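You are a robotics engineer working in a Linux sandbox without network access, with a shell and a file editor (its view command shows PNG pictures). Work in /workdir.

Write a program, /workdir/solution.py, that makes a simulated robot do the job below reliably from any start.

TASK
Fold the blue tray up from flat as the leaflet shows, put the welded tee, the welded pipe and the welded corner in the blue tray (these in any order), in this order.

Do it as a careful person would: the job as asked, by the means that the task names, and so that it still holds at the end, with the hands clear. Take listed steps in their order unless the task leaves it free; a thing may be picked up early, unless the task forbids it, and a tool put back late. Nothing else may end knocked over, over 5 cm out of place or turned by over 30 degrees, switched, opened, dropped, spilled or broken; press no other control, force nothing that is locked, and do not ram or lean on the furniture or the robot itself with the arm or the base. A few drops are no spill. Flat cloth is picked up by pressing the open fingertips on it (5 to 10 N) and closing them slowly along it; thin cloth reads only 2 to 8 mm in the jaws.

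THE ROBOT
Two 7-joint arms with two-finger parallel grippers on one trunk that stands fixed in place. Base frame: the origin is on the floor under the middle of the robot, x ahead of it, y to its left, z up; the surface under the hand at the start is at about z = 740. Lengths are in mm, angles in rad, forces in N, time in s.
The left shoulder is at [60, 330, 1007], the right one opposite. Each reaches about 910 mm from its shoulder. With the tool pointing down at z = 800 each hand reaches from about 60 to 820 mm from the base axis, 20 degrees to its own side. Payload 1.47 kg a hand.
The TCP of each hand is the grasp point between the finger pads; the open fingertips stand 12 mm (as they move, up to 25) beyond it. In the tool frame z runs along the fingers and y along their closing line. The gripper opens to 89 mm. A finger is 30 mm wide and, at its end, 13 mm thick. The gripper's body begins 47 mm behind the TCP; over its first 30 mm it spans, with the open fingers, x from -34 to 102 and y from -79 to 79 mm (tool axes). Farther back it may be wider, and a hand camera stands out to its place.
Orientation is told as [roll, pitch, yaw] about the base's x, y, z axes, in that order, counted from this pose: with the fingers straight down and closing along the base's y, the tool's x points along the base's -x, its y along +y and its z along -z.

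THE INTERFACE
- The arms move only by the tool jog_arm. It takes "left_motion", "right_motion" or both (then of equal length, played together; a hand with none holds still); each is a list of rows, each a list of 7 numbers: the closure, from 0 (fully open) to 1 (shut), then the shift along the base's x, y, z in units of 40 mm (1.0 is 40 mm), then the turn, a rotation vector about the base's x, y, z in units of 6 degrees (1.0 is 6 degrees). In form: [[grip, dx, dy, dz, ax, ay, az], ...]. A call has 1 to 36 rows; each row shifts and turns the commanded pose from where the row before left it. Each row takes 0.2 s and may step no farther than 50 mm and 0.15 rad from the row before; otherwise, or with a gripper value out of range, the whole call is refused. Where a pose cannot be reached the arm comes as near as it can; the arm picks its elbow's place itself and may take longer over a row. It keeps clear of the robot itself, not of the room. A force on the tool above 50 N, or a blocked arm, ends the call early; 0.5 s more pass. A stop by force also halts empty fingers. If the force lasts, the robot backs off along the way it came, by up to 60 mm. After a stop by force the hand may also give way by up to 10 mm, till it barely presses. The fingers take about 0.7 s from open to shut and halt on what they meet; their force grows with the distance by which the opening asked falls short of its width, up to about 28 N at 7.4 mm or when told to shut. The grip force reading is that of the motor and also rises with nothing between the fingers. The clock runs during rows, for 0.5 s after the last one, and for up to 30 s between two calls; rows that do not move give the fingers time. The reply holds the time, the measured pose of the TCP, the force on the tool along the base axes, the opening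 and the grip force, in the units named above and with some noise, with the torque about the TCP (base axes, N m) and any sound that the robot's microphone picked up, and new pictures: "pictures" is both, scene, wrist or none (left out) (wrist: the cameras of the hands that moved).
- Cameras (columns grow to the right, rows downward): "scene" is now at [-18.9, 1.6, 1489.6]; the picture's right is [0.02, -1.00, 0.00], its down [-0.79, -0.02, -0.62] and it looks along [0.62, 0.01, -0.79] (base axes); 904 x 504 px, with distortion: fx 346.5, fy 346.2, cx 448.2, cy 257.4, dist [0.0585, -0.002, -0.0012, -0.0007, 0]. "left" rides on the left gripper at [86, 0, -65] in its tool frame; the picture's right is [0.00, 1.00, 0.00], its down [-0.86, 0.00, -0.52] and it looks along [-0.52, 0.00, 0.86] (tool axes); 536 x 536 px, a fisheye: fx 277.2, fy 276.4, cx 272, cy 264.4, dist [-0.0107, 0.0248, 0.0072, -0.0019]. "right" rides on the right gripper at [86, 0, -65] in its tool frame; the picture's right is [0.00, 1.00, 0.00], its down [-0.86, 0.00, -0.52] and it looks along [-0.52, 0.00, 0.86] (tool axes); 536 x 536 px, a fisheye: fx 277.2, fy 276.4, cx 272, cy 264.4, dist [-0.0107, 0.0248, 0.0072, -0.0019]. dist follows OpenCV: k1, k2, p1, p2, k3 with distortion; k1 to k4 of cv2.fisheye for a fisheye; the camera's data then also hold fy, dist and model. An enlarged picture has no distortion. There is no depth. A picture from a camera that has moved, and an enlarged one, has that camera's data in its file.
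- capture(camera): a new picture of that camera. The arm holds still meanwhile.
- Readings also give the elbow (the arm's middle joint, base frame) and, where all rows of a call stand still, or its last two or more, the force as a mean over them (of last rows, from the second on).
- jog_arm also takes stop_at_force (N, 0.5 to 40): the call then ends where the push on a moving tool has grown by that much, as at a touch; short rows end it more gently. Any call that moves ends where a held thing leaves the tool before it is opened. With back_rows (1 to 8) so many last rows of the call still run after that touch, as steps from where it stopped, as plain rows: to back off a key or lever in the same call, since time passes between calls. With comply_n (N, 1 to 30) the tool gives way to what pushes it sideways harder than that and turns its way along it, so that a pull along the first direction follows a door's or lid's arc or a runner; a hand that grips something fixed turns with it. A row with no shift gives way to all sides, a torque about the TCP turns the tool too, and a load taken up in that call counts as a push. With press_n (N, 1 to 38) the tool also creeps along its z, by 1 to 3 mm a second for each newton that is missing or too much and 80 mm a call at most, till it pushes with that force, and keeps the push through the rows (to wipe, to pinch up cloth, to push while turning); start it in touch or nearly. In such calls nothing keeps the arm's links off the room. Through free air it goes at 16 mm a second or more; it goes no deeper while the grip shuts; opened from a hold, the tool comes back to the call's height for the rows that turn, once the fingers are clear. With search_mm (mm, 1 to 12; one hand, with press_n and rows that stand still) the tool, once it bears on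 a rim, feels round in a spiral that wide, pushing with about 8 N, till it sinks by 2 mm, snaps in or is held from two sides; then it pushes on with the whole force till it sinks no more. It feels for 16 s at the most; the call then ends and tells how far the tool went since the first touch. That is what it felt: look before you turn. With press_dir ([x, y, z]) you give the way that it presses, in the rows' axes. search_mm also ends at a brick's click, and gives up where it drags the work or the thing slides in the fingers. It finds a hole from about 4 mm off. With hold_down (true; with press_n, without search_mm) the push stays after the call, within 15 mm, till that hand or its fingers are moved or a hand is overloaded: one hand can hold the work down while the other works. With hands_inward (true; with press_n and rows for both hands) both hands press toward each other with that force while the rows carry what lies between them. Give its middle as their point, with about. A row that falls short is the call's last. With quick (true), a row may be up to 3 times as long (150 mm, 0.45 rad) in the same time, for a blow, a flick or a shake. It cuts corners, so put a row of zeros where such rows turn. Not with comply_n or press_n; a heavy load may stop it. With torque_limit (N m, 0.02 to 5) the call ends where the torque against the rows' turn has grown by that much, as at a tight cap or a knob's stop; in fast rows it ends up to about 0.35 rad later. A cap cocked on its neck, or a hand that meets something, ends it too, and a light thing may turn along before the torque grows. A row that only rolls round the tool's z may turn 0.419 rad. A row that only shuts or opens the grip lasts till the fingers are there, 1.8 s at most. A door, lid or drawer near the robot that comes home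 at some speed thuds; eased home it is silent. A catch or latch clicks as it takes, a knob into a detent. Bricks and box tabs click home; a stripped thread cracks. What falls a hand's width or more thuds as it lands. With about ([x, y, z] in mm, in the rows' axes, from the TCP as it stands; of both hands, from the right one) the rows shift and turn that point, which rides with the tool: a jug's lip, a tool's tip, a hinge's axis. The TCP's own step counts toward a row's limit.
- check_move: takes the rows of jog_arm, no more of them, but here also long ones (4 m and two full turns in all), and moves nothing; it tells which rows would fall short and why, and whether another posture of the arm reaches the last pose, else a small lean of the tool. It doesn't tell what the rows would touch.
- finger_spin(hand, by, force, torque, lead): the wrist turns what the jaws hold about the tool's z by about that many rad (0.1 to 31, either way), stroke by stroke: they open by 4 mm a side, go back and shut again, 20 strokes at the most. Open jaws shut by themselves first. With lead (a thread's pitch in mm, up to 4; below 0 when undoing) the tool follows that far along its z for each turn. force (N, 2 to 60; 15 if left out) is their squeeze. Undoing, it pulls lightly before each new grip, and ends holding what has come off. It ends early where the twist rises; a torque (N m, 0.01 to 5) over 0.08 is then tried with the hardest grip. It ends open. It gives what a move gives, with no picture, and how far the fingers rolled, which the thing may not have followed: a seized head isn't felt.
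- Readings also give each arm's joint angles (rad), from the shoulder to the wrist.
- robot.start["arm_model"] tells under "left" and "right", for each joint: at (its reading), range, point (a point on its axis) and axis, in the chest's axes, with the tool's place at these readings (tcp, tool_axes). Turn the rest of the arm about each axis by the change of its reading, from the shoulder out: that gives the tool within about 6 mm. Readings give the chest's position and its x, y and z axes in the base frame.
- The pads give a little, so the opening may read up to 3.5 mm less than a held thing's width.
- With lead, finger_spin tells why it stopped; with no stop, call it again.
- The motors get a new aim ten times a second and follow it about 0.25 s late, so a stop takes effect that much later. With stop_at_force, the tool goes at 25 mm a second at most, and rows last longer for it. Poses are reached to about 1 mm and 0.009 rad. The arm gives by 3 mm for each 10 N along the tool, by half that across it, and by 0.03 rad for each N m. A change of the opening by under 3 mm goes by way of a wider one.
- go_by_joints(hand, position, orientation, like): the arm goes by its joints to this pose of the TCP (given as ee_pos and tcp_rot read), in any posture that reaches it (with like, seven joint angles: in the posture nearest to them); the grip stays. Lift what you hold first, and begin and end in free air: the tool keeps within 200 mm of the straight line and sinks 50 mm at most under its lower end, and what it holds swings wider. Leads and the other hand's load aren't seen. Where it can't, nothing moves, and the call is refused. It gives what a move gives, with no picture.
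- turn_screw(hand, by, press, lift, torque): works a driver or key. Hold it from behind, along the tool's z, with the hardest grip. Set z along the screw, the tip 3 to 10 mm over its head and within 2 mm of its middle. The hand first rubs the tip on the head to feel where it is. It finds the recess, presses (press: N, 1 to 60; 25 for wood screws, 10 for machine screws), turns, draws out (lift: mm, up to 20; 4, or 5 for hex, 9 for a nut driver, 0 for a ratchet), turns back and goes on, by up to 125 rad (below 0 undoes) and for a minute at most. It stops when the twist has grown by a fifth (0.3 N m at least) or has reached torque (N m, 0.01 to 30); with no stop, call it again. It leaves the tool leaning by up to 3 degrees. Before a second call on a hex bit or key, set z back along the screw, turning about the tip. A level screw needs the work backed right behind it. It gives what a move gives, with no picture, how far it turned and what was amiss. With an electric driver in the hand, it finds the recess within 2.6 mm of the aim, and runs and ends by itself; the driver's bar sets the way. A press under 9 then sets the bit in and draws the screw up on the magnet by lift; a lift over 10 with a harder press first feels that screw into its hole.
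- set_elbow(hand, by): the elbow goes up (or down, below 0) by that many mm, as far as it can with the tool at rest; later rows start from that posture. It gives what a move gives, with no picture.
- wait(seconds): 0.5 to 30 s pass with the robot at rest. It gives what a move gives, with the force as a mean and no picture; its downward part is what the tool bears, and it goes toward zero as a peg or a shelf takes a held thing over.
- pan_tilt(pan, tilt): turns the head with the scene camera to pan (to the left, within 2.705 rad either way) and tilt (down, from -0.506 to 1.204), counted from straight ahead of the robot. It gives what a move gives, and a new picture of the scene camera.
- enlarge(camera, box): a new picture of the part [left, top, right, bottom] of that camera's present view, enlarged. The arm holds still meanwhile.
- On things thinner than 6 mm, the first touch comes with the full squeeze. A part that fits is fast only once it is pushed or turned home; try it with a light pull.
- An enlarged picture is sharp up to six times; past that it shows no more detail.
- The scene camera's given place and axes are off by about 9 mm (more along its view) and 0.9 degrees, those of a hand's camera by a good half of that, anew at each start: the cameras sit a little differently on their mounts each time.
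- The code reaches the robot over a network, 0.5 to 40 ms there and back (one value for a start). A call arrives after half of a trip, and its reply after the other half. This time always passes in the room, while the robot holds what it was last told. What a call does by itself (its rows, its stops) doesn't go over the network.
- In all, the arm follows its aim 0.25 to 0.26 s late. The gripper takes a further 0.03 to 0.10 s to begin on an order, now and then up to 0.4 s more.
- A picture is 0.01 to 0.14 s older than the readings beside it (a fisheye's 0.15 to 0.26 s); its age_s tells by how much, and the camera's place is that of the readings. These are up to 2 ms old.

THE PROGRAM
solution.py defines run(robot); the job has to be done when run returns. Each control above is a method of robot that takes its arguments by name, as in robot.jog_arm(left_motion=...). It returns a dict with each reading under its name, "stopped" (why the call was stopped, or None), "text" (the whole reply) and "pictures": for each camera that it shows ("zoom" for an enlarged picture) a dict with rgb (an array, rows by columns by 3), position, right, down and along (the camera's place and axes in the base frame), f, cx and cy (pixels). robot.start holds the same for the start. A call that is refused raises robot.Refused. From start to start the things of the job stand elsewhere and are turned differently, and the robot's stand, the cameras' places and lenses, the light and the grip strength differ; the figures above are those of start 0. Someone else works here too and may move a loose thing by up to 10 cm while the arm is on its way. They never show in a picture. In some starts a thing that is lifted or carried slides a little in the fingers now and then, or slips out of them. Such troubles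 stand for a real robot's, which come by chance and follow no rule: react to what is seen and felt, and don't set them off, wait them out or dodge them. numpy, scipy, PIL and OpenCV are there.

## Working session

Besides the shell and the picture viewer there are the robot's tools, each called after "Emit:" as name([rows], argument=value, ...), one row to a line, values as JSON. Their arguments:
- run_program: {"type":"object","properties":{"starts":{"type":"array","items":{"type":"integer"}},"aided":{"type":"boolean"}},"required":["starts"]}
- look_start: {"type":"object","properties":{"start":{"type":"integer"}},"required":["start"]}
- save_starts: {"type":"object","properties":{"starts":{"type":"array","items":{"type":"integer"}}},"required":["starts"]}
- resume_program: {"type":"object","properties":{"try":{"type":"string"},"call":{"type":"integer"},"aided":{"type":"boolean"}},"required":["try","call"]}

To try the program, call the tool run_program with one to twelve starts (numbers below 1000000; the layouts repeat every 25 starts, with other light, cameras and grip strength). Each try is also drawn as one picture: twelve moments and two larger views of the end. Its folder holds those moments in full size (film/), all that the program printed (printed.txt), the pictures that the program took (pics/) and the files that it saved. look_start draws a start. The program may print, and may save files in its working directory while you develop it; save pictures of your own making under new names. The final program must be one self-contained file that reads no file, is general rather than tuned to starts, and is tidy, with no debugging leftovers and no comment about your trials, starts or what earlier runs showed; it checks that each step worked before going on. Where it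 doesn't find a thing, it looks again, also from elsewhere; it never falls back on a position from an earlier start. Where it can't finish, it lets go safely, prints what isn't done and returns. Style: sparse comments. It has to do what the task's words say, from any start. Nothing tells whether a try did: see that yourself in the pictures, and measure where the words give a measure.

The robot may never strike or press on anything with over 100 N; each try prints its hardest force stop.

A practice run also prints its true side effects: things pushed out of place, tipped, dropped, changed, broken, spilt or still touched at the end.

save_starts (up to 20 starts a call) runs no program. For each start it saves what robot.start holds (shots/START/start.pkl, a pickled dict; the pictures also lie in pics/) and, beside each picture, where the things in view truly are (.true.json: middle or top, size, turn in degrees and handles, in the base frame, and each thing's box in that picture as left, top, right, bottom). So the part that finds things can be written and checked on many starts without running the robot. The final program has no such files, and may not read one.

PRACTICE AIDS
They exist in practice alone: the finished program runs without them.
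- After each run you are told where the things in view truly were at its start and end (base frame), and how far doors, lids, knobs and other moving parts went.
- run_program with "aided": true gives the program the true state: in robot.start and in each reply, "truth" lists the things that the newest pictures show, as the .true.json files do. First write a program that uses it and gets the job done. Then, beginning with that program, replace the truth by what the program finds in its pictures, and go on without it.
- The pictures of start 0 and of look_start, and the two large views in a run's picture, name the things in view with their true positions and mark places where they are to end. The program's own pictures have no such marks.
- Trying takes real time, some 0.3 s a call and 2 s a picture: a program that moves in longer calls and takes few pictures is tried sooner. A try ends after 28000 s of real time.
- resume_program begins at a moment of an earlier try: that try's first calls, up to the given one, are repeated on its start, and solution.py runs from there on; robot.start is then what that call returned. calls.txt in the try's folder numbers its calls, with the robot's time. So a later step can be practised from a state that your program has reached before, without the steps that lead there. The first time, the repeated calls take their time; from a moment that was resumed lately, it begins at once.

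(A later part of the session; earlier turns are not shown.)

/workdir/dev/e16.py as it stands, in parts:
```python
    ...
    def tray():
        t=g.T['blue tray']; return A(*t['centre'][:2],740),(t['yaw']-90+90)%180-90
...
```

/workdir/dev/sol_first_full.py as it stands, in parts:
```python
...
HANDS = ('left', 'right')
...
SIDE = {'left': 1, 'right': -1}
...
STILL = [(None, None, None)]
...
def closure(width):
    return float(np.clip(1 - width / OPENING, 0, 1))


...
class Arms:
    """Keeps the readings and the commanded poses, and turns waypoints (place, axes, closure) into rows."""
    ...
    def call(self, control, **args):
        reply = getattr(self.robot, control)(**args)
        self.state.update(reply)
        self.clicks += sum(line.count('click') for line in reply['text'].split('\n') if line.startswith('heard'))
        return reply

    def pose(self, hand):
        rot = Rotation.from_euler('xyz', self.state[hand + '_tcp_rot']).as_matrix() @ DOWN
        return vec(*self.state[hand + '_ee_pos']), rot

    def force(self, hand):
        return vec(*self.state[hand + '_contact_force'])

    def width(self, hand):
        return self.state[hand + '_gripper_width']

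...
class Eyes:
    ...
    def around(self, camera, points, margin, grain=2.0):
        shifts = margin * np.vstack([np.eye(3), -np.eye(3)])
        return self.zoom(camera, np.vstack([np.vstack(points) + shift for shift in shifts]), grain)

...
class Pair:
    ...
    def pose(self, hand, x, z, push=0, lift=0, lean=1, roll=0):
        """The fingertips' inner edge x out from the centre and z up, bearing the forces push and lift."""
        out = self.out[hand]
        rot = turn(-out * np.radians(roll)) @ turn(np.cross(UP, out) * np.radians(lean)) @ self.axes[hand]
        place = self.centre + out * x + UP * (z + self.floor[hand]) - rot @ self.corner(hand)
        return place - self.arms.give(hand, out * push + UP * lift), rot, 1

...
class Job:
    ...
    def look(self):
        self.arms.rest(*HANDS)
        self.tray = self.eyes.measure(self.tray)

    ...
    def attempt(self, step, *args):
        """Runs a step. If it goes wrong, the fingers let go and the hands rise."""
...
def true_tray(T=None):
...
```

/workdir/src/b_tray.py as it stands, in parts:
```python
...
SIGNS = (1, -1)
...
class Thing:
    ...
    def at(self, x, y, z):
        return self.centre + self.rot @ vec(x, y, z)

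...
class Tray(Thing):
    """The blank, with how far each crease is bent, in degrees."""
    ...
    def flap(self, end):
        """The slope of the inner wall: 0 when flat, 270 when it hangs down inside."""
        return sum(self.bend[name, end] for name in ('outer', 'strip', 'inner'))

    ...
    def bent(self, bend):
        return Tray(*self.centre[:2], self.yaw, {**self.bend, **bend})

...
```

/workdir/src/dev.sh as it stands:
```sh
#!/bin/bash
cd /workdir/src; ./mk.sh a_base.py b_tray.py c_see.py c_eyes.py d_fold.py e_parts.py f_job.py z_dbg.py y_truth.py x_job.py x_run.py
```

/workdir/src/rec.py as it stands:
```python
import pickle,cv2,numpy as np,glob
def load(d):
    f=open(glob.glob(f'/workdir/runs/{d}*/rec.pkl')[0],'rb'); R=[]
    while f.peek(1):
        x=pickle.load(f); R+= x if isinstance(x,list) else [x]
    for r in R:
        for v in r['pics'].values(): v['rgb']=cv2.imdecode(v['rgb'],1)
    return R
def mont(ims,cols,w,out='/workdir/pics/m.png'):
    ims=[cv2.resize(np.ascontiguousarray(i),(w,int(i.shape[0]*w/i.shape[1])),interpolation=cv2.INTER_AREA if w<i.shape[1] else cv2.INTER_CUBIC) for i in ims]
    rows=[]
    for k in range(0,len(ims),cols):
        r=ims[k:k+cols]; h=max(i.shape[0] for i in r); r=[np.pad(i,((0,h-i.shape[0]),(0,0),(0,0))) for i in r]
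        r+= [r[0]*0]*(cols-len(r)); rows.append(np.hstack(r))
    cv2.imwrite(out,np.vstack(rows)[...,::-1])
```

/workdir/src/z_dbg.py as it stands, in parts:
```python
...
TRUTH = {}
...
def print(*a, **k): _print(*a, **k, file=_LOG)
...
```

```bash
cd /workdir; cut -c1-200 runs/060_start26/log.txt | head -70; echo ------; cut -c1-200 runs/060_start35/log.txt | tail -45; ls runs/060_start27 runs/060_start27/film; ls shots
```

```text
   cal {'scene': [-0.54, 0.29, -0.5, -1.96, -1.4, -6.56], 'left': [-0.0, -0.38, -0.56, -1.2, -3.47, -0.2], 'right': [0.34, 0.07, -0.36, -3.59, 4.23, 0.45]}
26 491.6 -20.7 21.0 W -0 0 E+ 1 1 E- 0 0 F+ 1 -3 3 F- -0 3 -2 
   parts tee/0(539 365 127) corner/None(561 -296 366) pipe/None(637 -309 71) front 323 leaflet 801 -136 -0.5
>> 34 shift_part tee/0(539 365 127)
   pick left tee/0(539 365 127) yaw 37 lean 0 w 6
   width 5.9
   to tee/0(540 440 136)
53 491.5 -20.7 21.0 W -0 0 E+ 1 1 E- 0 0 F+ 1 -4 4 F- -0 3 -2 
   parts tee/0(543 438 135) corner/None(561 -296 366) pipe/None(637 -308 259) front 323 leaflet 801 -136 -0.5
>> 61 shift_part corner/None(561 -296 366)
   pick right corner/None(562 -295 365) yaw -175 lean -0 w 6
   width 5.7
   to corner/None(560 -360 358)
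80 491.5 -20.6 21.0 W -0 0 E+ 1 1 E- 0 0 F+ 1 -4 4 F- 0 3 -3 
   parts tee/0(543 438 135) corner/None(560 -361 -1) pipe/None(637 -308 3) front 323 leaflet 801 -136 -0.5
>> 88 carry
113 491.5 39.7 -0.3 W -0 0 E+ 0 1 E- 0 1 F+ 1 -1 2 F- 0 4 -3 
   parts tee/0(543 437 -43) corner/None(560 -361 -2) pipe/None(637 -308 28) front 323 leaflet 801 -136 -0.5
   cal {'scene': [-0.54, 0.34, -0.49, -1.51, -1.91, -6.83], 'left': [0.2, -0.27, -0.54, -0.03, -5.29, -0.24], 'right': [0.23, 0.12, -0.3, -2.55, 5.5, -0.09]}
>> 138 prise_walls 0
162 493.4 40.6 -0.2 W 12 12 E+ 0 0 E- 0 0 F+ 1 1 -2 F- 1 4 -5 
>> 162 raise_wall left
182 496.0 42.2 0.5 W 82 12 E+ -1 0 E- -1 0 F+ 1 4 -4 F- 1 5 -6 
>> 182 raise_wall right
202 501.9 43.2 0.9 W 82 81 E+ -0 -1 E- -1 -1 F+ 0 6 -5 F- 0 8 -9 
>> 202 fold_ears left [-1, 1]
   STOP 218 stopped in row 4 (right hand): the held thing left the tool; the commanded pose is now the measured one
229 501.2 42.7 1.0 W 66 70 E+ 75 74 E- -0 -1 F+ 1 0 -2 F- -0 10 -10 
>> 229 fold_ears right [-1, 1]
   STOP 245 stopped in row 3 (left hand): the held thing left the tool; the commanded pose is now the measured one
256 499.7 43.2 0.9 W 75 78 E+ 75 74 E- 92 92 F+ 1 -4 2 F- 1 3 -4 
>> 256 prise_flaps 0
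281 500.8 44.0 0.9 W 75 78 E+ 75 74 E- 92 91 F+ 2 -4 17 F- 1 1 11 
>> 281 tuck_walls left
303 499.7 42.9 0.3 W 82 82 E+ 75 75 E- 89 92 F+ 2 -5 18 F- 1 1 11 
>> 303 close_end left
350 498.9 41.0 0.5 W 82 82 E+ 74 71 E- 92 91 F+ 2 -2 60 F- 2 -1 12 
>> 350 close_end left
397 498.9 41.1 0.5 W 83 82 E+ 73 69 E- 89 89 F+ 0 20 40 F- 2 -1 13 
>> 397 close_end left
444 498.7 41.2 0.5 W 82 82 E+ 73 69 E- 88 89 F+ 1 22 38 F- 2 -1 12 
>> 444 close_end left
491 498.5 41.2 0.5 W 82 82 E+ 74 69 E- 87 86 F+ 2 -2 61 F- 2 -2 13 
>> 491 close_end left
539 497.6 41.5 1.1 W 82 82 E+ 73 68 E- 84 83 F+ 2 -1 60 F- 1 -2 13 
>> 539 fold_ears left [-1]
   STOP 550 stopped in row 4 (right hand): the held thing left the tool; the commanded pose is now the measured one
561 497.4 41.1 1.1 W 82 78 E+ 73 90 E- 84 83 F+ 3 -10 68 F- 1 -2 14 
>> 561 tuck_walls left
583 497.0 40.5 0.7 W 82 82 E+ 73 90 E- 84 84 F+ 4 -15 72 F- 1 -3 14 
>> 583 close_end left
   STOP 620 stopped in row 2 (right hand): the held thing left the tool; the commanded pose is now the measured one
630 497.3 39.8 0.5 W 82 82 E+ 73 88 E- 84 79 F+ 2 -3 61 F- 1 -4 15 
Not done: folding the tray, the tee, the pipe, the corner (close_end failed again and again).
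------
>> 516 check_inside
   inside tee/0(469 97 1) pipe/None(471 45 -14)
527 471.5 40.7 1.2 W 87 88 E+ 90 90 E- 90 90 F+ 89 90 90 F- 90 90 90 
   parts corner/None(857 -124 173) front 369 leaflet 792 57 -18.5
>> 533 shift_part corner/None(857 -124 173)
shift_part: the corner is not where it was
>> 535 check_inside
   inside tee/0(469 97 1) pipe/None(471 44 119)
546 471.3 40.6 1.2 W 87 88 E+ 90 90 E- 90 90 F+ 89 90 90 F- 90 90 90 
   parts corner/None(858 -122 174) front 369 leaflet 792 57 -18.5
>> 552 shift_part corner/None(858 -122 174)
shift_part: the corner is not where it was
>> 554 check_inside
   inside tee/0(470 97 1) pipe/None(472 45 48)
565 471.3 40.8 1.2 W 87 88 E+ 90 90 E- 90 90 F+ 90 90 90 F- 90 90 90 
   parts corner/None(857 -123 174) front 369 leaflet 792 57 -18.5
>> 571 shift_part corner/None(857 -123 174)
shift_part: the corner is not where it was
>> 573 check_inside
   inside tee/0(469 97 1) pipe/None(471 45 54)
584 471.1 40.9 1.2 W 87 88 E+ 90 90 E- 90 90 F+ 90 90 90 F- 90 90 90 
   parts corner/None(858 -123 173) front 369 leaflet 792 57 -18.5
>> 590 shift_part corner/None(858 -123 173)
shift_part: the corner is not where it was
>> 592 check_inside
   inside tee/0(469 97 1) pipe/None(472 45 9)
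603 471.2 40.9 1.2 W 87 88 E+ 90 90 E- 90 90 F+ 90 90 90 F- 90 90 90 
   parts corner/None(857 -123 174) front 369 leaflet 792 57 -18.5
>> 609 shift_part corner/None(857 -123 174)
shift_part: the corner is not where it was
>> 611 check_inside
   inside tee/0(469 97 1) pipe/None(472 45 55)
622 471.2 40.7 1.2 W 87 88 E+ 90 90 E- 90 90 F+ 89 90 90 F- 90 90 90 
   parts corner/None(858 -123 174) front 369 leaflet 792 57 -18.5
>> 628 shift_part corner/None(858 -123 174)
shift_part: the corner is not where it was
>> 630 check_inside
   inside tee/0(470 97 1) pipe/None(472 46 117)
641 471.4 40.7 1.2 W 87 88 E+ 90 90 E- 90 90 F+ 89 90 90 F- 90 90 90 
   parts corner/None(859 -122 173) front 369 leaflet 792 57 -18.5
>> 647 shift_part corner/None(859 -122 173)
shift_part: the corner is not where it was
>> 649 check_inside
   inside tee/0(469 97 1) pipe/None(472 45 56)
Not done: the corner (not all parts were found and moved).
runs/060_start27:
calls.txt
film
film.png
log.txt
pics
printed.txt
rec.pkl
solution.py

runs/060_start27/film:
00_0s.png
01_17s.png
02_35s.png
03_54s.png
04_73s.png
05_88s.png
06_106s.png
07_128s.png
08_155s.png
09_182s.png
10_216s.png
11_246s.png
0
1
10
11
2
3
4
5
6
7
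8
9
```

View /workdir/runs/060_start27/film.png

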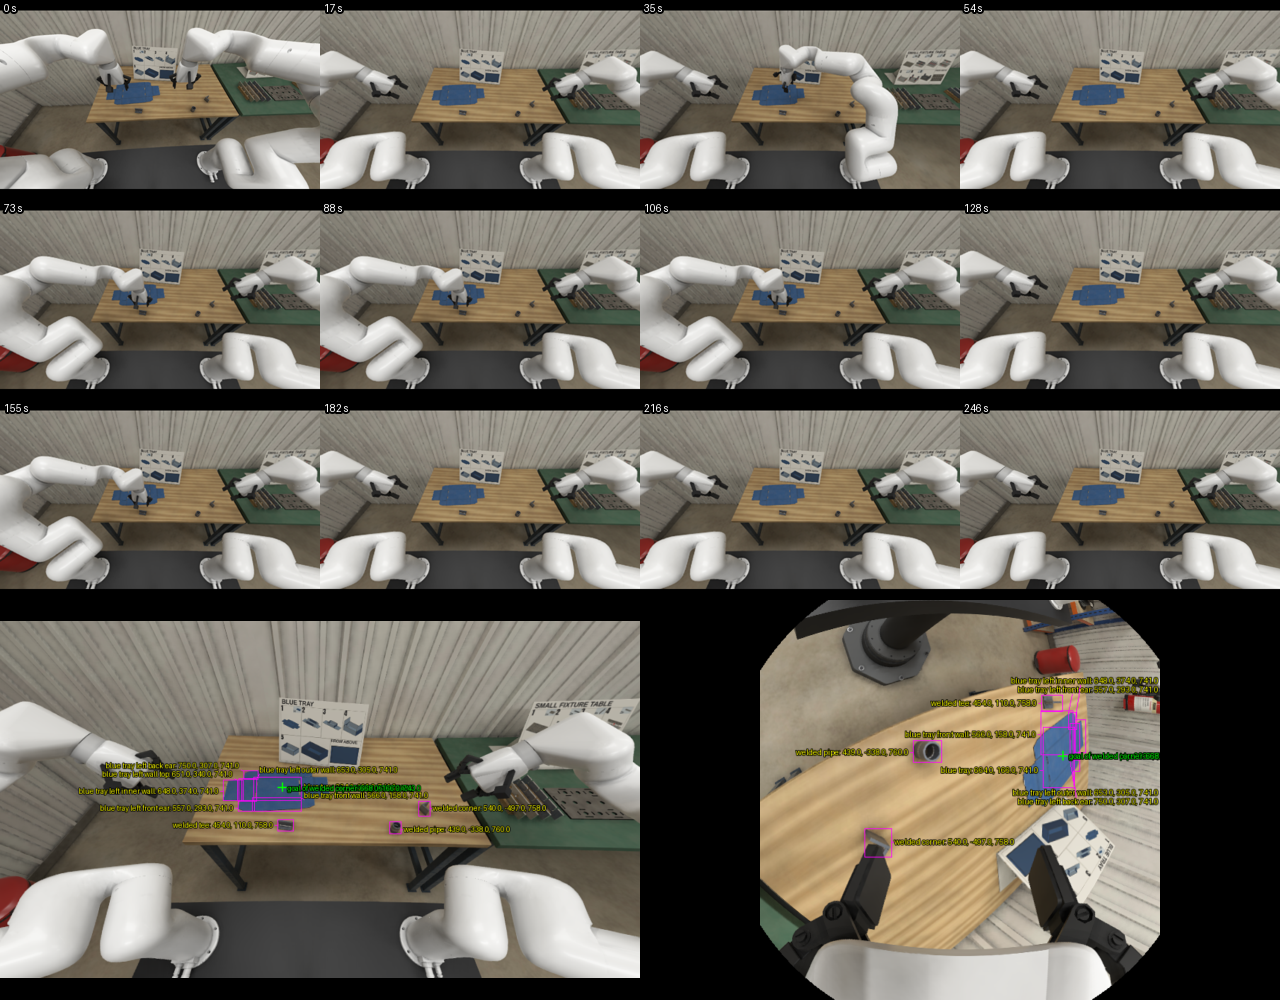

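```bash
cd /workdir; sed -n 300,352p runs/060_start26/calls.txt | cut -c1-220; ls runs/060_start26/pics | head; cat runs/060_start26/printed.txt
```

```text
300 600.9 s jog_arm
301 601.9 s go_by_joints
302 602.8 s jog_arm
303 602.8 s enlarge
304 603.0 s enlarge
305 603.0 s enlarge
306 612.7 s jog_arm
307 613.6 s jog_arm
308 615.7 s jog_arm
309 617.6 s jog_arm
310 619.9 s jog_arm
311 620.9 s jog_arm
312 626.0 s jog_arm
313 632.1 s jog_arm
314 633.6 s jog_arm
315 635.0 s jog_arm
316 636.5 s jog_arm
317 638.2 s jog_arm
318 639.9 s jog_arm
319 641.4 s jog_arm
320 642.7 s jog_arm
321 644.1 s jog_arm
322 645.8 s jog_arm
323 647.7 s jog_arm
324 649.6 s jog_arm
325 651.1 s jog_arm
326 652.4 s jog_arm
327 653.8 s jog_arm
328 655.1 s jog_arm
329 656.4 s jog_arm
330 657.7 s jog_arm
331 659.0 s jog_arm
332 660.3 s jog_arm
333 661.6 s jog_arm
334 663.0 s jog_arm
335 664.3 s jog_arm
336 665.6 s jog_arm
337 666.9 s jog_arm
338 669.4 s jog_arm
339 671.5 s jog_arm
340 672.7 s jog_arm
341 674.0 s jog_arm
342 675.0 s jog_arm
343 676.4 s jog_arm
344 678.1 s jog_arm
345 679.8 s go_by_joints
346 680.7 s jog_arm
347 682.6 s jog_arm
348 685.7 s go_by_joints
349 687.3 s jog_arm
350 687.3 s enlarge
351 687.5 s enlarge
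352 687.6 s enlarge
000_left.json
000_left.png
000_right.json
000_right.png
000_scene.json
000_scene.png
006_scene.json
006_scene.png
007_zoom.json
007_zoom.png
Not done: folding the tray, the tee, the pipe, the corner (close_end failed again and again).
```

```bash
cd /workdir; ls runs/060_start26/film; cat > src/resume.py <<'E'
"""usage: resume.py RUN CALL  -> prints a dev snippet that restores the eyes at that call"""
import sys,re
from rec import *
R=load(sys.argv[1]); n=int(sys.argv[2])
r=[r for r in R if r['n']<=n][-1]
print('ERR =',{k:np.round(v,3).tolist() for k,v in r['state']['errors'].items()})
E
cat >> src/x_job.py <<'E'
def resumed(robot, err, tray=None):
    s = robot.start
    r = robot.jog_arm(pictures='both', **{h + '_motion': [[closure(s[h + '_gripper_width']), 0, 0, 0, 0, 0, 0]] for h in HANDS})
    s.update(r); job = Job(robot)
    job.eyes.errors.update({k: np.array(v) for k, v in err.items()})
    if tray:
        x, y, yaw, *b = tray
        keys = [('wall', 1), ('wall', -1), ('ear', 1, 1), ('ear', -1, 1), ('ear', 1, -1), ('ear', -1, -1)] + [(n, e) for e in SIGNS for n in ('outer', 'strip', 'inner')]
        job.tray = Tray(x, y, yaw).bent(dict(zip(keys, b)))
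    return job
SNAPS = []
def snap(job, pts, cams=('scene',), margin=60):
    for c in cams: SNAPS.append(job.eyes.around(c, pts, margin).picture['rgb'])
def sheet(cols=4, w=400, name='sheet.png'):
    ims = [cv2.resize(i, (w, w * 3 // 4), interpolation=cv2.INTER_AREA) for i in SNAPS]
    ims += [ims[0] * 0] * (-len(ims) % cols)
    cv2.imwrite(name, np.vstack([np.hstack(ims[k:k + cols]) for k in range(0, len(ims), cols)])[..., ::-1])
E
cd src; python3 resume.py 060_start26 303; cat x_fold.py | head -50
```

```text
00_0s.png
01_38s.png
02_73s.png
03_126s.png
04_177s.png
05_252s.png
06_409s.png
07_571s.png
08_743s.png
09_915s.png
10_1069s.png
11_1200s.png
ERR = {'scene': [-0.536, 0.337, -0.493, -1.509, -1.906, -6.834], 'left': [0.197, -0.268, -0.542, -0.033, -5.295, -0.239], 'right': [0.234, 0.12, -0.296, -2.551, 5.498, -0.086]}

_zoom = Eyes.zoom
def _zoom2(s, cam, pts):
    v = _zoom(s, cam, pts); record('zoom', s.arms, {cam: v.picture}); return v
Eyes.zoom = _zoom2
def look(a, E, t, tag):
    a.rest(*HANDS); t0 = _time.process_time(); t = E.measure(t)
    print(a.n, tag, '%.0fs' % (_time.process_time()-t0)); print('     ', show(t))
    if TRUTH: print('     ', show(true_tray()))
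    return t
_mv = Arms.move
WATCH = []
def _mv2(s, h, *way, **kw):
    if h not in WATCH or not TRUTH: return _mv(s, h, *way, **kw)
    r = _mv(s, h, *way, **kw); s.call('capture', camera=h); b = true_tray(); e = SIDE[h]
    print('   ', s.n, 'z %.1f' % (s.pose(h)[0][2]-740), s.force(h), 'w', s.width(h), '%.1f %.0f %.1f |' % (b.bend['outer', e], b.bend['strip', e], b.flap(e)), ' '.join('%.0f' % b.bend[k] for k in (('ear', 1, e), ('ear', -1, e), ('wall', 1), ('wall', -1))), '| %d %d %d' % (*b.centre[:2], b.yaw))
    return r
Arms.move = _mv2
def watch(h, f, *a):
    WATCH.append(h); f(*a); WATCH.clear()
def s_carry(a, t):
    goal = vec(500, 40, 0); now = vec(*t.centre[:2], t.yaw); n = int(max(abs(t.yaw)/12, norm(goal[:2]-now[:2])/40)) + 1
    carry(a, t, [now + (goal-now)*f for f in np.linspace(0, 1, n+1)[1:]]); t.centre[:2] = goal[:2]; t.yaw = 0
def s_roll1(a, t): brace_ears(a, t, 'right'); watch('left', roll_end, a, t, 'left'); lift_off(a, 'right')
def s_roll2(a, t): hold_end(a, t, 'left'); watch('right', roll_end, a, t, 'right'); let_go(a, 'left', 36)
STEPS = [('carried', s_carry), ('prised', lambda a, t: prise_walls(a, t, 0)),
  ('wall1', lambda a, t: raise_wall(a, t, 'left')), ('wall2', lambda a, t: raise_wall(a, t, 'right')),
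  ('ears1', lambda a, t: fold_ears(a, t, 'left', (-1, 1))), ('ears2', lambda a, t: fold_ears(a, t, 'right', (-1, 1))),
  ('flaps', lambda a, t: prise_flaps(a, t, 0)), ('tucked', lambda a, t: tuck_walls(a, t, 'left', SIGNS)), ('roll1', s_roll1), ('roll2', s_roll2)]
def steps(robot, first, last=None, err=None, guess=None):
    a = Arms(robot); names = [n for n, _ in STEPS]
    if err:
        a.state['pictures'] = {}; pics = {}
        for c in CAMERAS: pics.update(a.call('capture', camera=c)['pictures'])
        a.state['pictures'] = pics
    E = Eyes(a)
    if err: E.errors = {k: vec(*v) for k, v in err.items()}; t = guess
    else:
        a.rest(*HANDS); E.turn_head(0, 0.9); t = E.search(Tray(0, 0, 0)); print('search', show(t)); t = E.calibrate(t)
        print('cal', show(t), {k: np.round(v, 2).tolist() for k, v in E.errors.items()})
    t = look(a, E, t, 'start')
    for n, f in STEPS[names.index(first):names.index(last)+1 if last else None]:
        try: f(a, t)
        except Trouble as x:
            print('TROUBLE', x); WATCH.clear()
            for h in HANDS: a.move(h, (None, None, min(a.grip[h], .7)), (a.aim[h][0]+UP*130, None, None))
            look(a, E, t, 'trouble'); return
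        t = look(a, E, t.changed(), n)
def guess(w=80, ear=90, f1=(0,0,13), f2=(0,0,13), at=(503, 42, 0)):
    return Tray(*at, {c: w if c[0]=='wall' else ear if c[0]=='ear' else (f1 if c[1] > 0 else f2)[('outer','strip','inner').index(c[0])] for c in CREASES})
```

```bash
cd /workdir/src; cat >> x_job.py <<'E'
WATCH = []
_mv = Arms.move
def _mv2(s, h, *way, **kw):
    if not WATCH or h != WATCH[0]: return _mv(s, h, *way, **kw)
    r = True
    for w in way:
        r = _mv(s, h, w, **kw)
        if w is STILL[0] or s.pose(h)[0][2] > 860: continue
        s.call('capture', camera='scene'); e = SIDE[h]
        if TRUTH:
            b = true_tray()
            print('   ', s.n, len(SNAPS), 'p', s.pose(h)[0] - (0, 0, 740), s.force(h), 'w', s.width(h), '%.0f %.0f %.0f |' % (b.bend['outer', e], b.bend['strip', e], b.flap(e)), ' '.join('%.0f' % b.bend[k] for k in (('ear', 1, e), ('ear', -1, e), ('wall', 1), ('wall', -1))), '| %d %d %d' % (*b.centre[:2], b.yaw))
        if len(WATCH) > 1: WATCH[1]()
    return r
Arms.move = _mv2
E
cat > x_run.py <<'E'
ERR = {'scene': [-0.536, 0.337, -0.493, -1.509, -1.906, -6.834], 'left': [0.197, -0.268, -0.542, -0.033, -5.295, -0.239], 'right': [0.234, 0.12, -0.296, -2.551, 5.498, -0.086]}
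def MAIN(robot):
    job = resumed(robot, ERR, (499.7, 42.9, 0.3, 82, 82, 75, 75, 89, 92, 2, -5, 18, 1, 1, 11))
    job.look()
    WATCH[:] = ['left', lambda: len(SNAPS) < 24 and snap(job, [job.tray.at(0, 170, 50)], margin=90)]
    job.attempt(job.close_end, 'left'); WATCH.clear()
    sheet(6, 280)
E
./dev.sh
```

```text
(no output)
```

Emit:
resume_program(try="060_start26", call=302, aided=true)

```text
start 26: the program ran to its end; ended at 709 s after 166 calls; force stops 0; side effects: none; picture: runs/061_start26/film.png
truly, at the start (base frame, mm): blue tray middle [490.0, -21.0, 741.0], turned 111.0 degrees; welded tee middle [536.0, 366.0, 758.0], turned -142.0 degrees; blue tray inside top [486.0, -22.0, 743.0], turned 111.0 degrees; welded pipe middle [636.0, -309.0, 760.0], turned 87.0 degrees; welded corner middle [560.0, -297.0, 758.0], turned 6.0 degrees; blue tray left back ear middle [448.0, -181.0, 741.0], turned to 0.0 degrees (shut 90.0, open 0.0); blue tray right outer wall middle [439.0, 110.0, 741.0], turned to 0.0 degrees (shut 90.0, open 0.0); blue tray right wall top middle [427.0, 142.0, 741.0], turned to 0.0 degrees (shut 90.0, open 0.0); blue tray right inner wall middle [414.0, 174.0, 741.0], turned to 0.0 degrees (shut 90.0, open 0.0); blue tray right front ear middle [531.0, 140.0, 741.0], turned to 0.0 degrees (shut 90.0, open 0.0); blue tray right back ear middle [351.0, 70.0, 741.0], turned to 0.0 degrees (shut 90.0, open 0.0); blue tray left outer wall middle [540.0, -151.0, 741.0], turned to 0.0 degrees (shut 90.0, open 0.0); blue tray left wall top middle [553.0, -184.0, 741.0], turned to 0.0 degrees (shut 90.0, open 0.0); blue tray back wall middle [398.0, -56.0, 741.0], turned to 0.0 degrees (shut 90.0,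 open 0.0); blue tray left inner wall middle [565.0, -216.0, 741.0], turned to 0.0 degrees (shut 90.0, open 0.0); blue tray front wall middle [581.0, 15.0, 741.0], turned to 0.0 degrees (shut 90.0, open 0.0)
truly, at the end (base frame, mm): blue tray middle [497.0, 43.0, 741.0], turned 90.0 degrees; welded tee middle [539.0, 438.0, 758.0], turned -134.0 degrees; blue tray inside top [493.0, 43.0, 743.0], turned 90.0 degrees; welded pipe middle [636.0, -309.0, 760.0], turned 87.0 degrees; welded corner middle [559.0, -361.0, 758.0], turned -2.0 degrees; blue tray right wall top middle [496.0, 149.0, 805.0], turned to 84.8 degrees (shut 90.0, open 0.0); blue tray right inner wall middle [496.0, 145.0, 774.0], turned to 94.5 degrees (shut 90.0, open 0.0); blue tray right outer wall middle [496.0, 152.0, 773.0], turned to 89.6 degrees (shut 90.0, open 0.0); blue tray right back ear middle [460.0, 148.0, 772.0], turned to 89.6 degrees (shut 90.0, open 0.0); blue tray right front ear middle [534.0, 149.0, 772.0], turned to 89.6 degrees (shut 90.0, open 0.0); blue tray back wall middle [430.0, 43.0, 773.0], turned to 89.4 degrees (shut 90.0, open 0.0); blue tray front wall middle [564.0, 44.0, 773.0], turned to 89.0 degrees (shut 90.0, open 0.0); blue tray left front ear middle [535.0, -63.0, 772.0], turned to 87.2 degrees (shut 90.0, open 0.0); blue tray left back ear middle [461.0, -65.0, 772.0], turned to 83.2 degrees (shut 90.0, open 0.0); blue tray left outer wall middle [498.0, -97.0, 742.0], turned to 0.5 degrees (shut 90.0, open 0.0); blue tray left wall top middle [499.0, -131.0, 742.0], turned to -0.4 degrees (shut 90.0, open 0.0)
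truly, parts that move: blue tray left back ear turns from 90 (shut) to 0 (open) degrees: 0 at the start, -2.2 to 150.2 on the way, 83.2 at the end; blue tray right outer wall turns from 90 (shut) to 0 (open) degrees: 0 at the start, -0.1 to 90.5 on the way, 89.6 at the end; blue tray right wall top turns from 90 (shut) to 0 (open) degrees: 0 at the start, -0.2 to 86 on the way, 84.8 at the end; blue tray right inner wall turns from 90 (shut) to 0 (open) degrees: 0 at the start, 0 to 134.9 on the way, 94.5 at the end; blue tray right front ear turns from 90 (shut) to 0 (open) degrees: 0 at the start, -6.3 to 154.1 on the way, 89.6 at the end; blue tray right back ear turns from 90 (shut) to 0 (open) degrees: 0 at the start, -2.2 to 151.4 on the way, 89.6 at the end; blue tray left outer wall turns from 90 (shut) to 0 (open) degrees: 0 at the start, -0.1 to 1.5 on the way, 0.5 at the end; blue tray left wall top turns from 90 (shut) to 0 (open) degrees: 0 at the start, -0.4 to 13.4 on the way, -0.4 at the end
    158 24 p [495.3 148.   46.2] [ 0.4 -0.3  0.3] w 44.3 90 85 269 | 90 90 89 89 | 497 43 0
```

```bash
cd /workdir; cut -c1-200 runs/061_start26/log.txt | head -34
```

```text
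3 499.9 43.4 0.5 W 82 82 E+ 92 88 E- 90 89 F+ 2 -4 17 F- 1 0 12 | 498.0 43.0 1.0 W 0 0 E+ 92 88 E- 0 0 F+ 0 -0 14 F- 0 -0 13
>> 3 close_end left
    10 0 p [510.7 311.2  45.6] [ 0.1 -0.2  0. ] w 9.6 0 -0 14 | 92 88 92 90 | 498 43 1
    14 1 p [510.7 308.7  25.5] [-0.2  0.4 -0.3] w 9.6 0 -0 14 | 92 88 92 90 | 498 43 1
    17 2 p [510.9 297.4  26. ] [1.  4.4 1.2] w 9.6 -0 -0 14 | 92 88 92 90 | 498 42 0
    20 3 p [510.3 292.8  33.8] [0.8 3.9 1. ] w 9.6 -0 2 22 | 92 88 92 91 | 498 42 0
    23 4 p [510.2 288.3  43.9] [-0.3  2.8  1.6] w 9.6 -0 6 31 | 92 88 92 91 | 498 42 0
    26 5 p [510.3 282.6  53.8] [-0.2  3.6  1.7] w 9.6 1 9 41 | 92 88 92 91 | 498 42 0
    29 6 p [511.4 273.4  63.2] [-1.3  2.8  1.1] w 9.6 2 12 52 | 92 88 92 91 | 498 41 0
    32 7 p [510.7 263.9  66.8] [0.6 3.9 0.8] w 9.6 4 13 65 | 92 88 92 91 | 498 41 0
    35 8 p [510.4 263.8  64.5] [-0.4  2.3  0.6] w 9.6 9 12 67 | 92 88 92 91 | 498 41 0
    38 9 p [508.3 263.9  73.2] [ 1.3  1.5 -0.4] w 24.1 15 12 72 | 92 88 92 91 | 498 41 0
    41 10 p [505.5 259.   82.1] [ 0.7  2.2 -1.3] w 44.9 27 11 83 | 92 88 92 91 | 498 41 1
    44 11 p [502.6 242.3  93.5] [-0.4  1.1  1.9] w 62.2 45 10 97 | 92 88 92 91 | 498 41 1
    47 12 p [500.1 218.  101.6] [0.5 1.4 1.2] w 62.2 62 9 110 | 92 89 92 91 | 498 41 1
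    50 13 p [496.5 190.1 101.8] [-0.2  1.1  1. ] w 62.2 81 7 123 | 92 89 92 91 | 498 41 1
    53 14 p [496.6 170.4  95.3] [0.8 1.4 1.2] w 62.2 90 10 139 | 92 90 92 91 | 498 41 1
    56 15 p [497.6 152.1  91.3] [0.5 0.4 2.6] w 56.3 90 19 159 | 92 90 92 91 | 498 41 1
    61 16 p [496.  149.1  84.5] [-0.5  2.1  2.9] w 49.0 90 28 177 | 92 90 92 91 | 498 41 1
    66 17 p [494.5 148.1  80.5] [0.4 1.4 2.4] w 41.9 90 33 190 | 92 90 92 91 | 498 41 1
    71 18 p [494.3 147.2  79.5] [ 0.7 -0.7  3.1] w 35.4 89 33 202 | 92 90 92 91 | 498 41 1
   STOP 75 stopped in row 4 (left hand): the held thing left the tool; the commanded pose is now the measured one
    77 19 p [494.7 148.7  79.3] [0.  0.5 2.8] w 28.0 85 31 213 | 92 90 92 89 | 497 41 1
    82 20 p [494.9 147.3  80. ] [-0.5 -0.8  0.4] w 21.2 87 28 227 | 89 89 92 89 | 498 41 1
    87 21 p [494.7 148.1  80.8] [ 0.2 -0.7  0.1] w 15.4 89 24 240 | 90 90 92 89 | 497 44 1
    92 22 p [495.5 148.   81.9] [-1.1 -0.8  0.6] w 13.2 90 24 248 | 90 90 92 89 | 498 45 0
    97 23 p [495.4 148.4  80.3] [0.8 0.3 0.6] w 13.0 90 24 250 | 90 90 92 89 | 498 45 0
    103 24 p [495.6 148.2  79.6] [-4.2  5.8 17.7] w 12.5 90 27 251 | 90 90 92 89 | 498 45 0
    107 24 p [497.2 148.   71.3] [-3.2  6.  22.7] w 12.5 90 39 259 | 90 90 92 89 | 498 45 0
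    111 24 p [498.2 148.9  58.5] [-0.5  6.1 13.4] w 10.7 90 53 267 | 90 90 89 89 | 498 45 0
    115 24 p [497.5 149.4  50.2] [0.6 3.7 9.5] w 9.6 90 58 269 | 90 90 89 89 | 498 45 0
    119 24 p [497.  148.8  46.5] [0.3 4.7 9.3] w 9.5 90 60 270 | 90 90 89 89 | 498 44 0
    123 24 p [496.9 149.   45.1] [ 1.1  3.5 11. ] w 9.5 90 60 270 | 90 90 89 89 | 498 44 0
    127 24 p [496.7 148.8  44.1] [ 0.7  5.8 17.1] w 9.5 90 61 270 | 90 90 89 89 | 498 44 0
```

View /workdir/runs/061_start26/sheet.png

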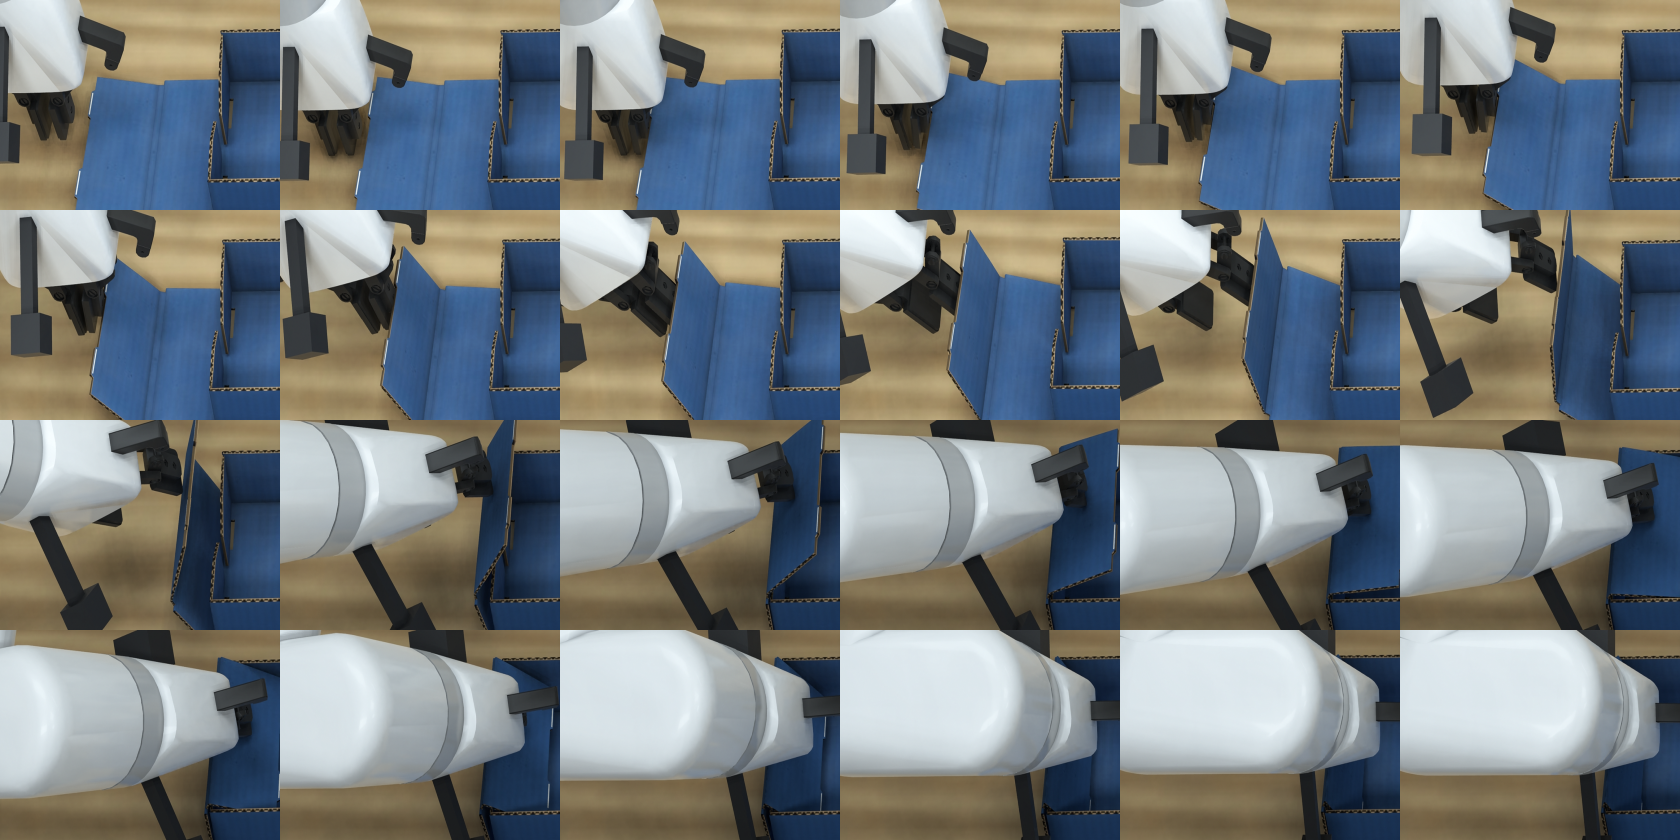

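```bash
cd /workdir/src; cat > t3.py <<'E'
from rec import *
R=load('060_start26')
ims=[]
for n in (202,229,303,350):
    for r in R:
        if n-2<=r['n']<=n and 'right' not in r['pics']:
            ims+= [p['rgb'] for p in r['pics'].values()]
mont(ims,4,430)
E
python3 t3.py
```

```text
(no output)
```

View /workdir/pics/m.png

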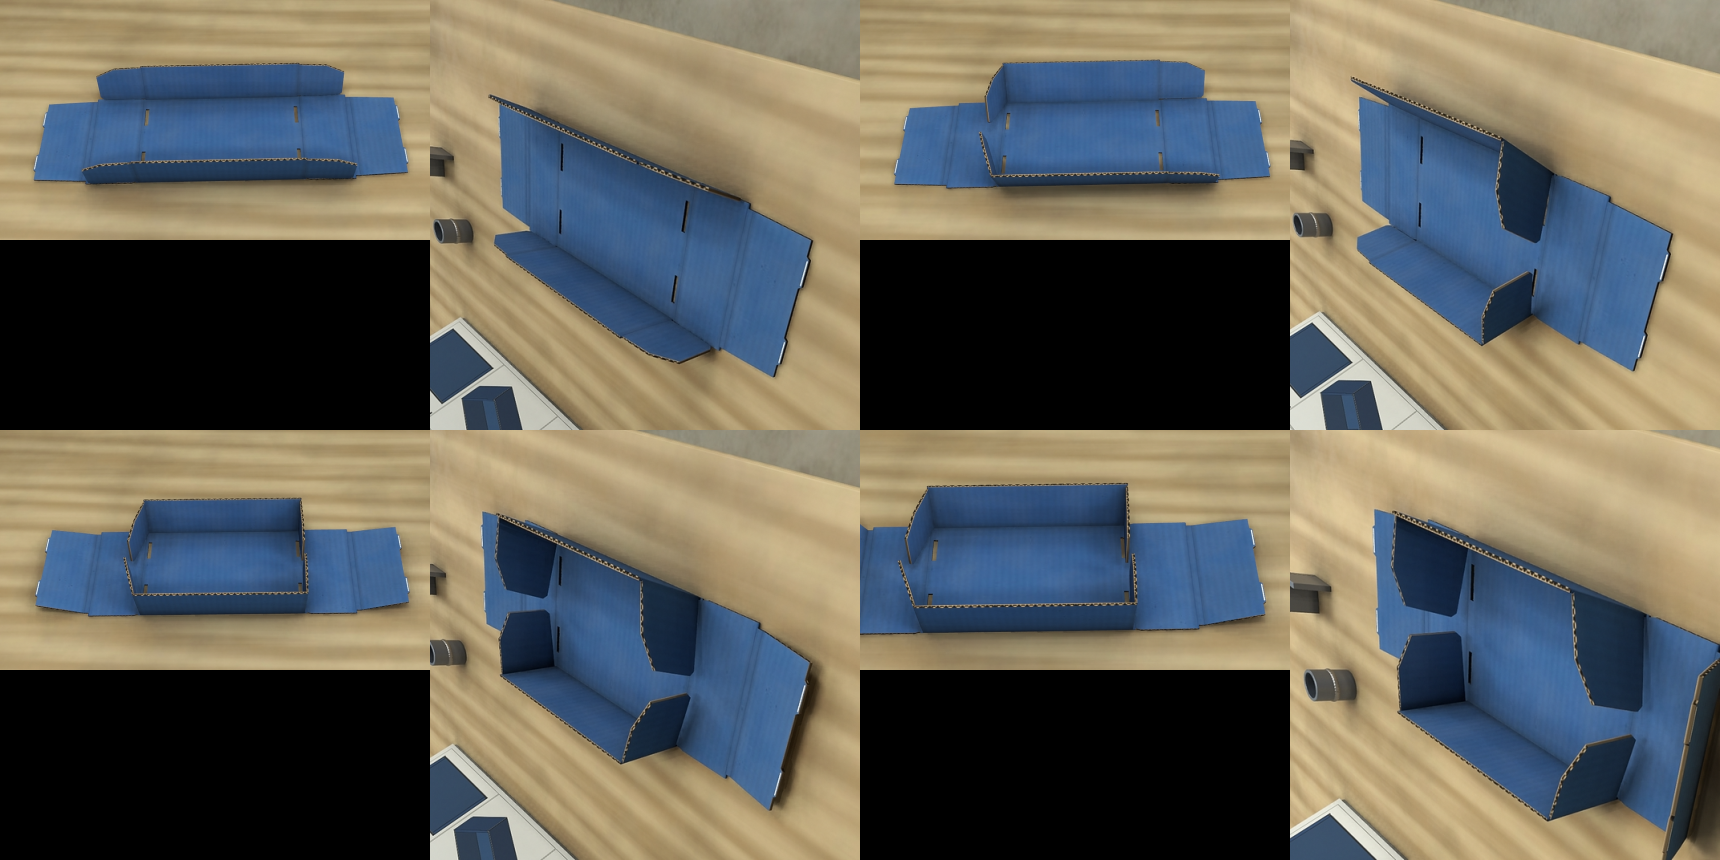

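```bash
cd /workdir/src; head -3 ../runs/061_start26/calls.txt; sed -n 300,306p ../runs/061_start26/calls.txt; sed -n 198,232p ../runs/060_start26/calls.txt | tr '\n' ';'; cat > x_run.py <<'E'
ERR = {'scene': [-0.536, 0.337, -0.493, -1.509, -1.906, -6.834], 'left': [0.197, -0.268, -0.542, -0.033, -5.295, -0.239], 'right': [0.234, 0.12, -0.296, -2.551, 5.498, -0.086]}
def MAIN(robot):
    job = resumed(robot, ERR, (501.9, 43.2, 0.9, 82, 81, 0, 0, 0, 0, 0, 0, 0, 0, 0, 0))
    job.look()
    WATCH[:] = ['left']
    job.attempt(fold_ears, job.arms, job.tray, 'left', [-1, 1]); WATCH.clear()
    job.look()
E
./dev.sh
```

```text
1 3.4 s go_by_joints
2 4.3 s jog_arm
3 8.8 s go_by_joints
300 599.1 s jog_arm
301 600.3 s go_by_joints
302 601.2 s jog_arm
303 601.9 s jog_arm
304 602.0 s enlarge
305 602.2 s enlarge
306 602.3 s enlarge
198 367.7 s jog_arm;199 370.4 s jog_arm;200 374.5 s go_by_joints;201 375.4 s jog_arm;202 375.4 s enlarge;203 375.5 s enlarge;204 375.6 s enlarge;205 383.0 s jog_arm;206 386.4 s jog_arm;207 387.4 s jog_arm;208 389.9 s jog_arm;209 391.6 s jog_arm;210 393.1 s jog_arm;211 398.4 s jog_arm;212 408.9 s wait;213 411.9 s jog_arm;214 412.8 s jog_arm;215 414.6 s jog_arm;216 420.0 s jog_arm;217 430.5 s wait;218 433.4 s jog_arm;219 434.5 s jog_arm;220 436.1 s jog_arm;221 436.8 s jog_arm;222 438.1 s jog_arm;223 439.7 s jog_arm;224 440.9 s go_by_joints;225 441.8 s jog_arm;226 444.7 s jog_arm;227 445.9 s go_by_joints;228 447.6 s jog_arm;229 447.6 s enlarge;230 447.7 s enlarge;231 447.8 s enlarge;232 454.6 s jog_arm;
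```

Emit:
resume_program(try="060_start26", call=201, aided=true)

```text
start 26: the program ran to its end; ended at 468 s after 107 calls; force stops 0; side effects: none; picture: runs/062_start26/film.png
truly, at the start (base frame, mm): blue tray middle [490.0, -21.0, 741.0], turned 111.0 degrees; welded tee middle [536.0, 366.0, 758.0], turned -142.0 degrees; blue tray inside top [486.0, -22.0, 743.0], turned 111.0 degrees; welded pipe middle [636.0, -309.0, 760.0], turned 87.0 degrees; welded corner middle [560.0, -297.0, 758.0], turned 6.0 degrees; blue tray left back ear middle [448.0, -181.0, 741.0], turned to 0.0 degrees (shut 90.0, open 0.0); blue tray right outer wall middle [439.0, 110.0, 741.0], turned to 0.0 degrees (shut 90.0, open 0.0); blue tray right wall top middle [427.0, 142.0, 741.0], turned to 0.0 degrees (shut 90.0, open 0.0); blue tray right inner wall middle [414.0, 174.0, 741.0], turned to 0.0 degrees (shut 90.0, open 0.0); blue tray right front ear middle [531.0, 140.0, 741.0], turned to 0.0 degrees (shut 90.0, open 0.0); blue tray right back ear middle [351.0, 70.0, 741.0], turned to 0.0 degrees (shut 90.0, open 0.0); blue tray left outer wall middle [540.0, -151.0, 741.0], turned to 0.0 degrees (shut 90.0, open 0.0); blue tray left wall top middle [553.0, -184.0, 741.0], turned to 0.0 degrees (shut 90.0, open 0.0); blue tray back wall middle [398.0, -56.0, 741.0], turned to 0.0 degrees (shut 90.0, open 0.0); blue tray left inner wall middle [565.0, -216.0, 741.0], turned to 0.0 degrees (shut 90.0, open 0.0); blue tray front wall middle [581.0, 15.0, 741.0], turned to 0.0 degrees (shut 90.0, open 0.0)
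truly, at the end (base frame, mm): blue tray middle [499.0, 41.0, 741.0], turned 91.0 degrees; welded tee middle [539.0, 438.0, 758.0], turned -134.0 degrees; blue tray inside top [495.0, 41.0, 743.0], turned 91.0 degrees; welded pipe middle [636.0, -309.0, 760.0], turned 87.0 degrees; welded corner middle [559.0, -361.0, 758.0], turned -2.0 degrees; blue tray right inner wall middle [496.0, 250.0, 742.0], turned to 0.0 degrees (shut 90.0, open 0.0); blue tray right wall top middle [497.0, 216.0, 742.0], turned to -0.0 degrees (shut 90.0, open 0.0); blue tray right outer wall middle [497.0, 181.0, 742.0], turned to 0.0 degrees (shut 90.0, open 0.0); blue tray right back ear middle [453.0, 146.0, 778.0], turned to 89.5 degrees (shut 90.0, open 0.0); blue tray left inner wall middle [502.0, -168.0, 742.0], turned to -0.0 degrees (shut 90.0, open 0.0); blue tray right front ear middle [542.0, 146.0, 778.0], turned to 91.6 degrees (shut 90.0, open 0.0); blue tray left wall top middle [502.0, -134.0, 742.0], turned to 0.0 degrees (shut 90.0, open 0.0); long apron middle [554.0, -801.0, 767.0], turned 0.0 degrees; blue tray left back ear middle [427.0, -95.0, 771.0], turned to -1.2 degrees (shut 90.0, open 0.0); blue tray left outer wall middle [501.0, -99.0, 741.0], turned to 0.0 degrees (shut 90.0, open 0.0)
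truly, parts that move: blue tray left back ear turns from 90 (shut) to 0 (open) degrees: 0 at the start, -2.2 to 0 on the way, -1.2 at the end; blue tray right outer wall turns from 90 (shut) to 0 (open) degrees: 0 at the start, 0 to 0.6 on the way, 0 at the end; blue tray right wall top turns from 90 (shut) to 0 (open) degrees: 0 at the start, 0 to 0 on the way, -0 at the end; blue tray right inner wall turns from 90 (shut) to 0 (open) degrees: 0 at the start, 0 to 0 on the way, 0 at the end; blue tray right front ear turns from 90 (shut) to 0 (open) degrees: 0 at the start, -6.3 to 153.6 on the way, 91.6 at the end; blue tray right back ear turns from 90 (shut) to 0 (open) degrees: 0 at the start, -2.2 to 150.9 on the way, 89.5 at the end; blue tray left outer wall turns from 90 (shut) to 0 (open) degrees: 0 at the start, 0 to 0.4 on the way, 0 at the end; blue tray left wall top turns from 90 (shut) to 0 (open) degrees: 0 at the start, -0.1 to 0 on the way, 0 at the end
106 501.7 41.6 1.0 W 76 86 E+ 92 -1 E- 1 1 F+ 1 1 -1 F- -2 2 3 | 499.0 41.0 1.0 W 76 76 E+ 92 90 E- -1 -1 F+ 0 -0 0 F- 0 0 -0
```

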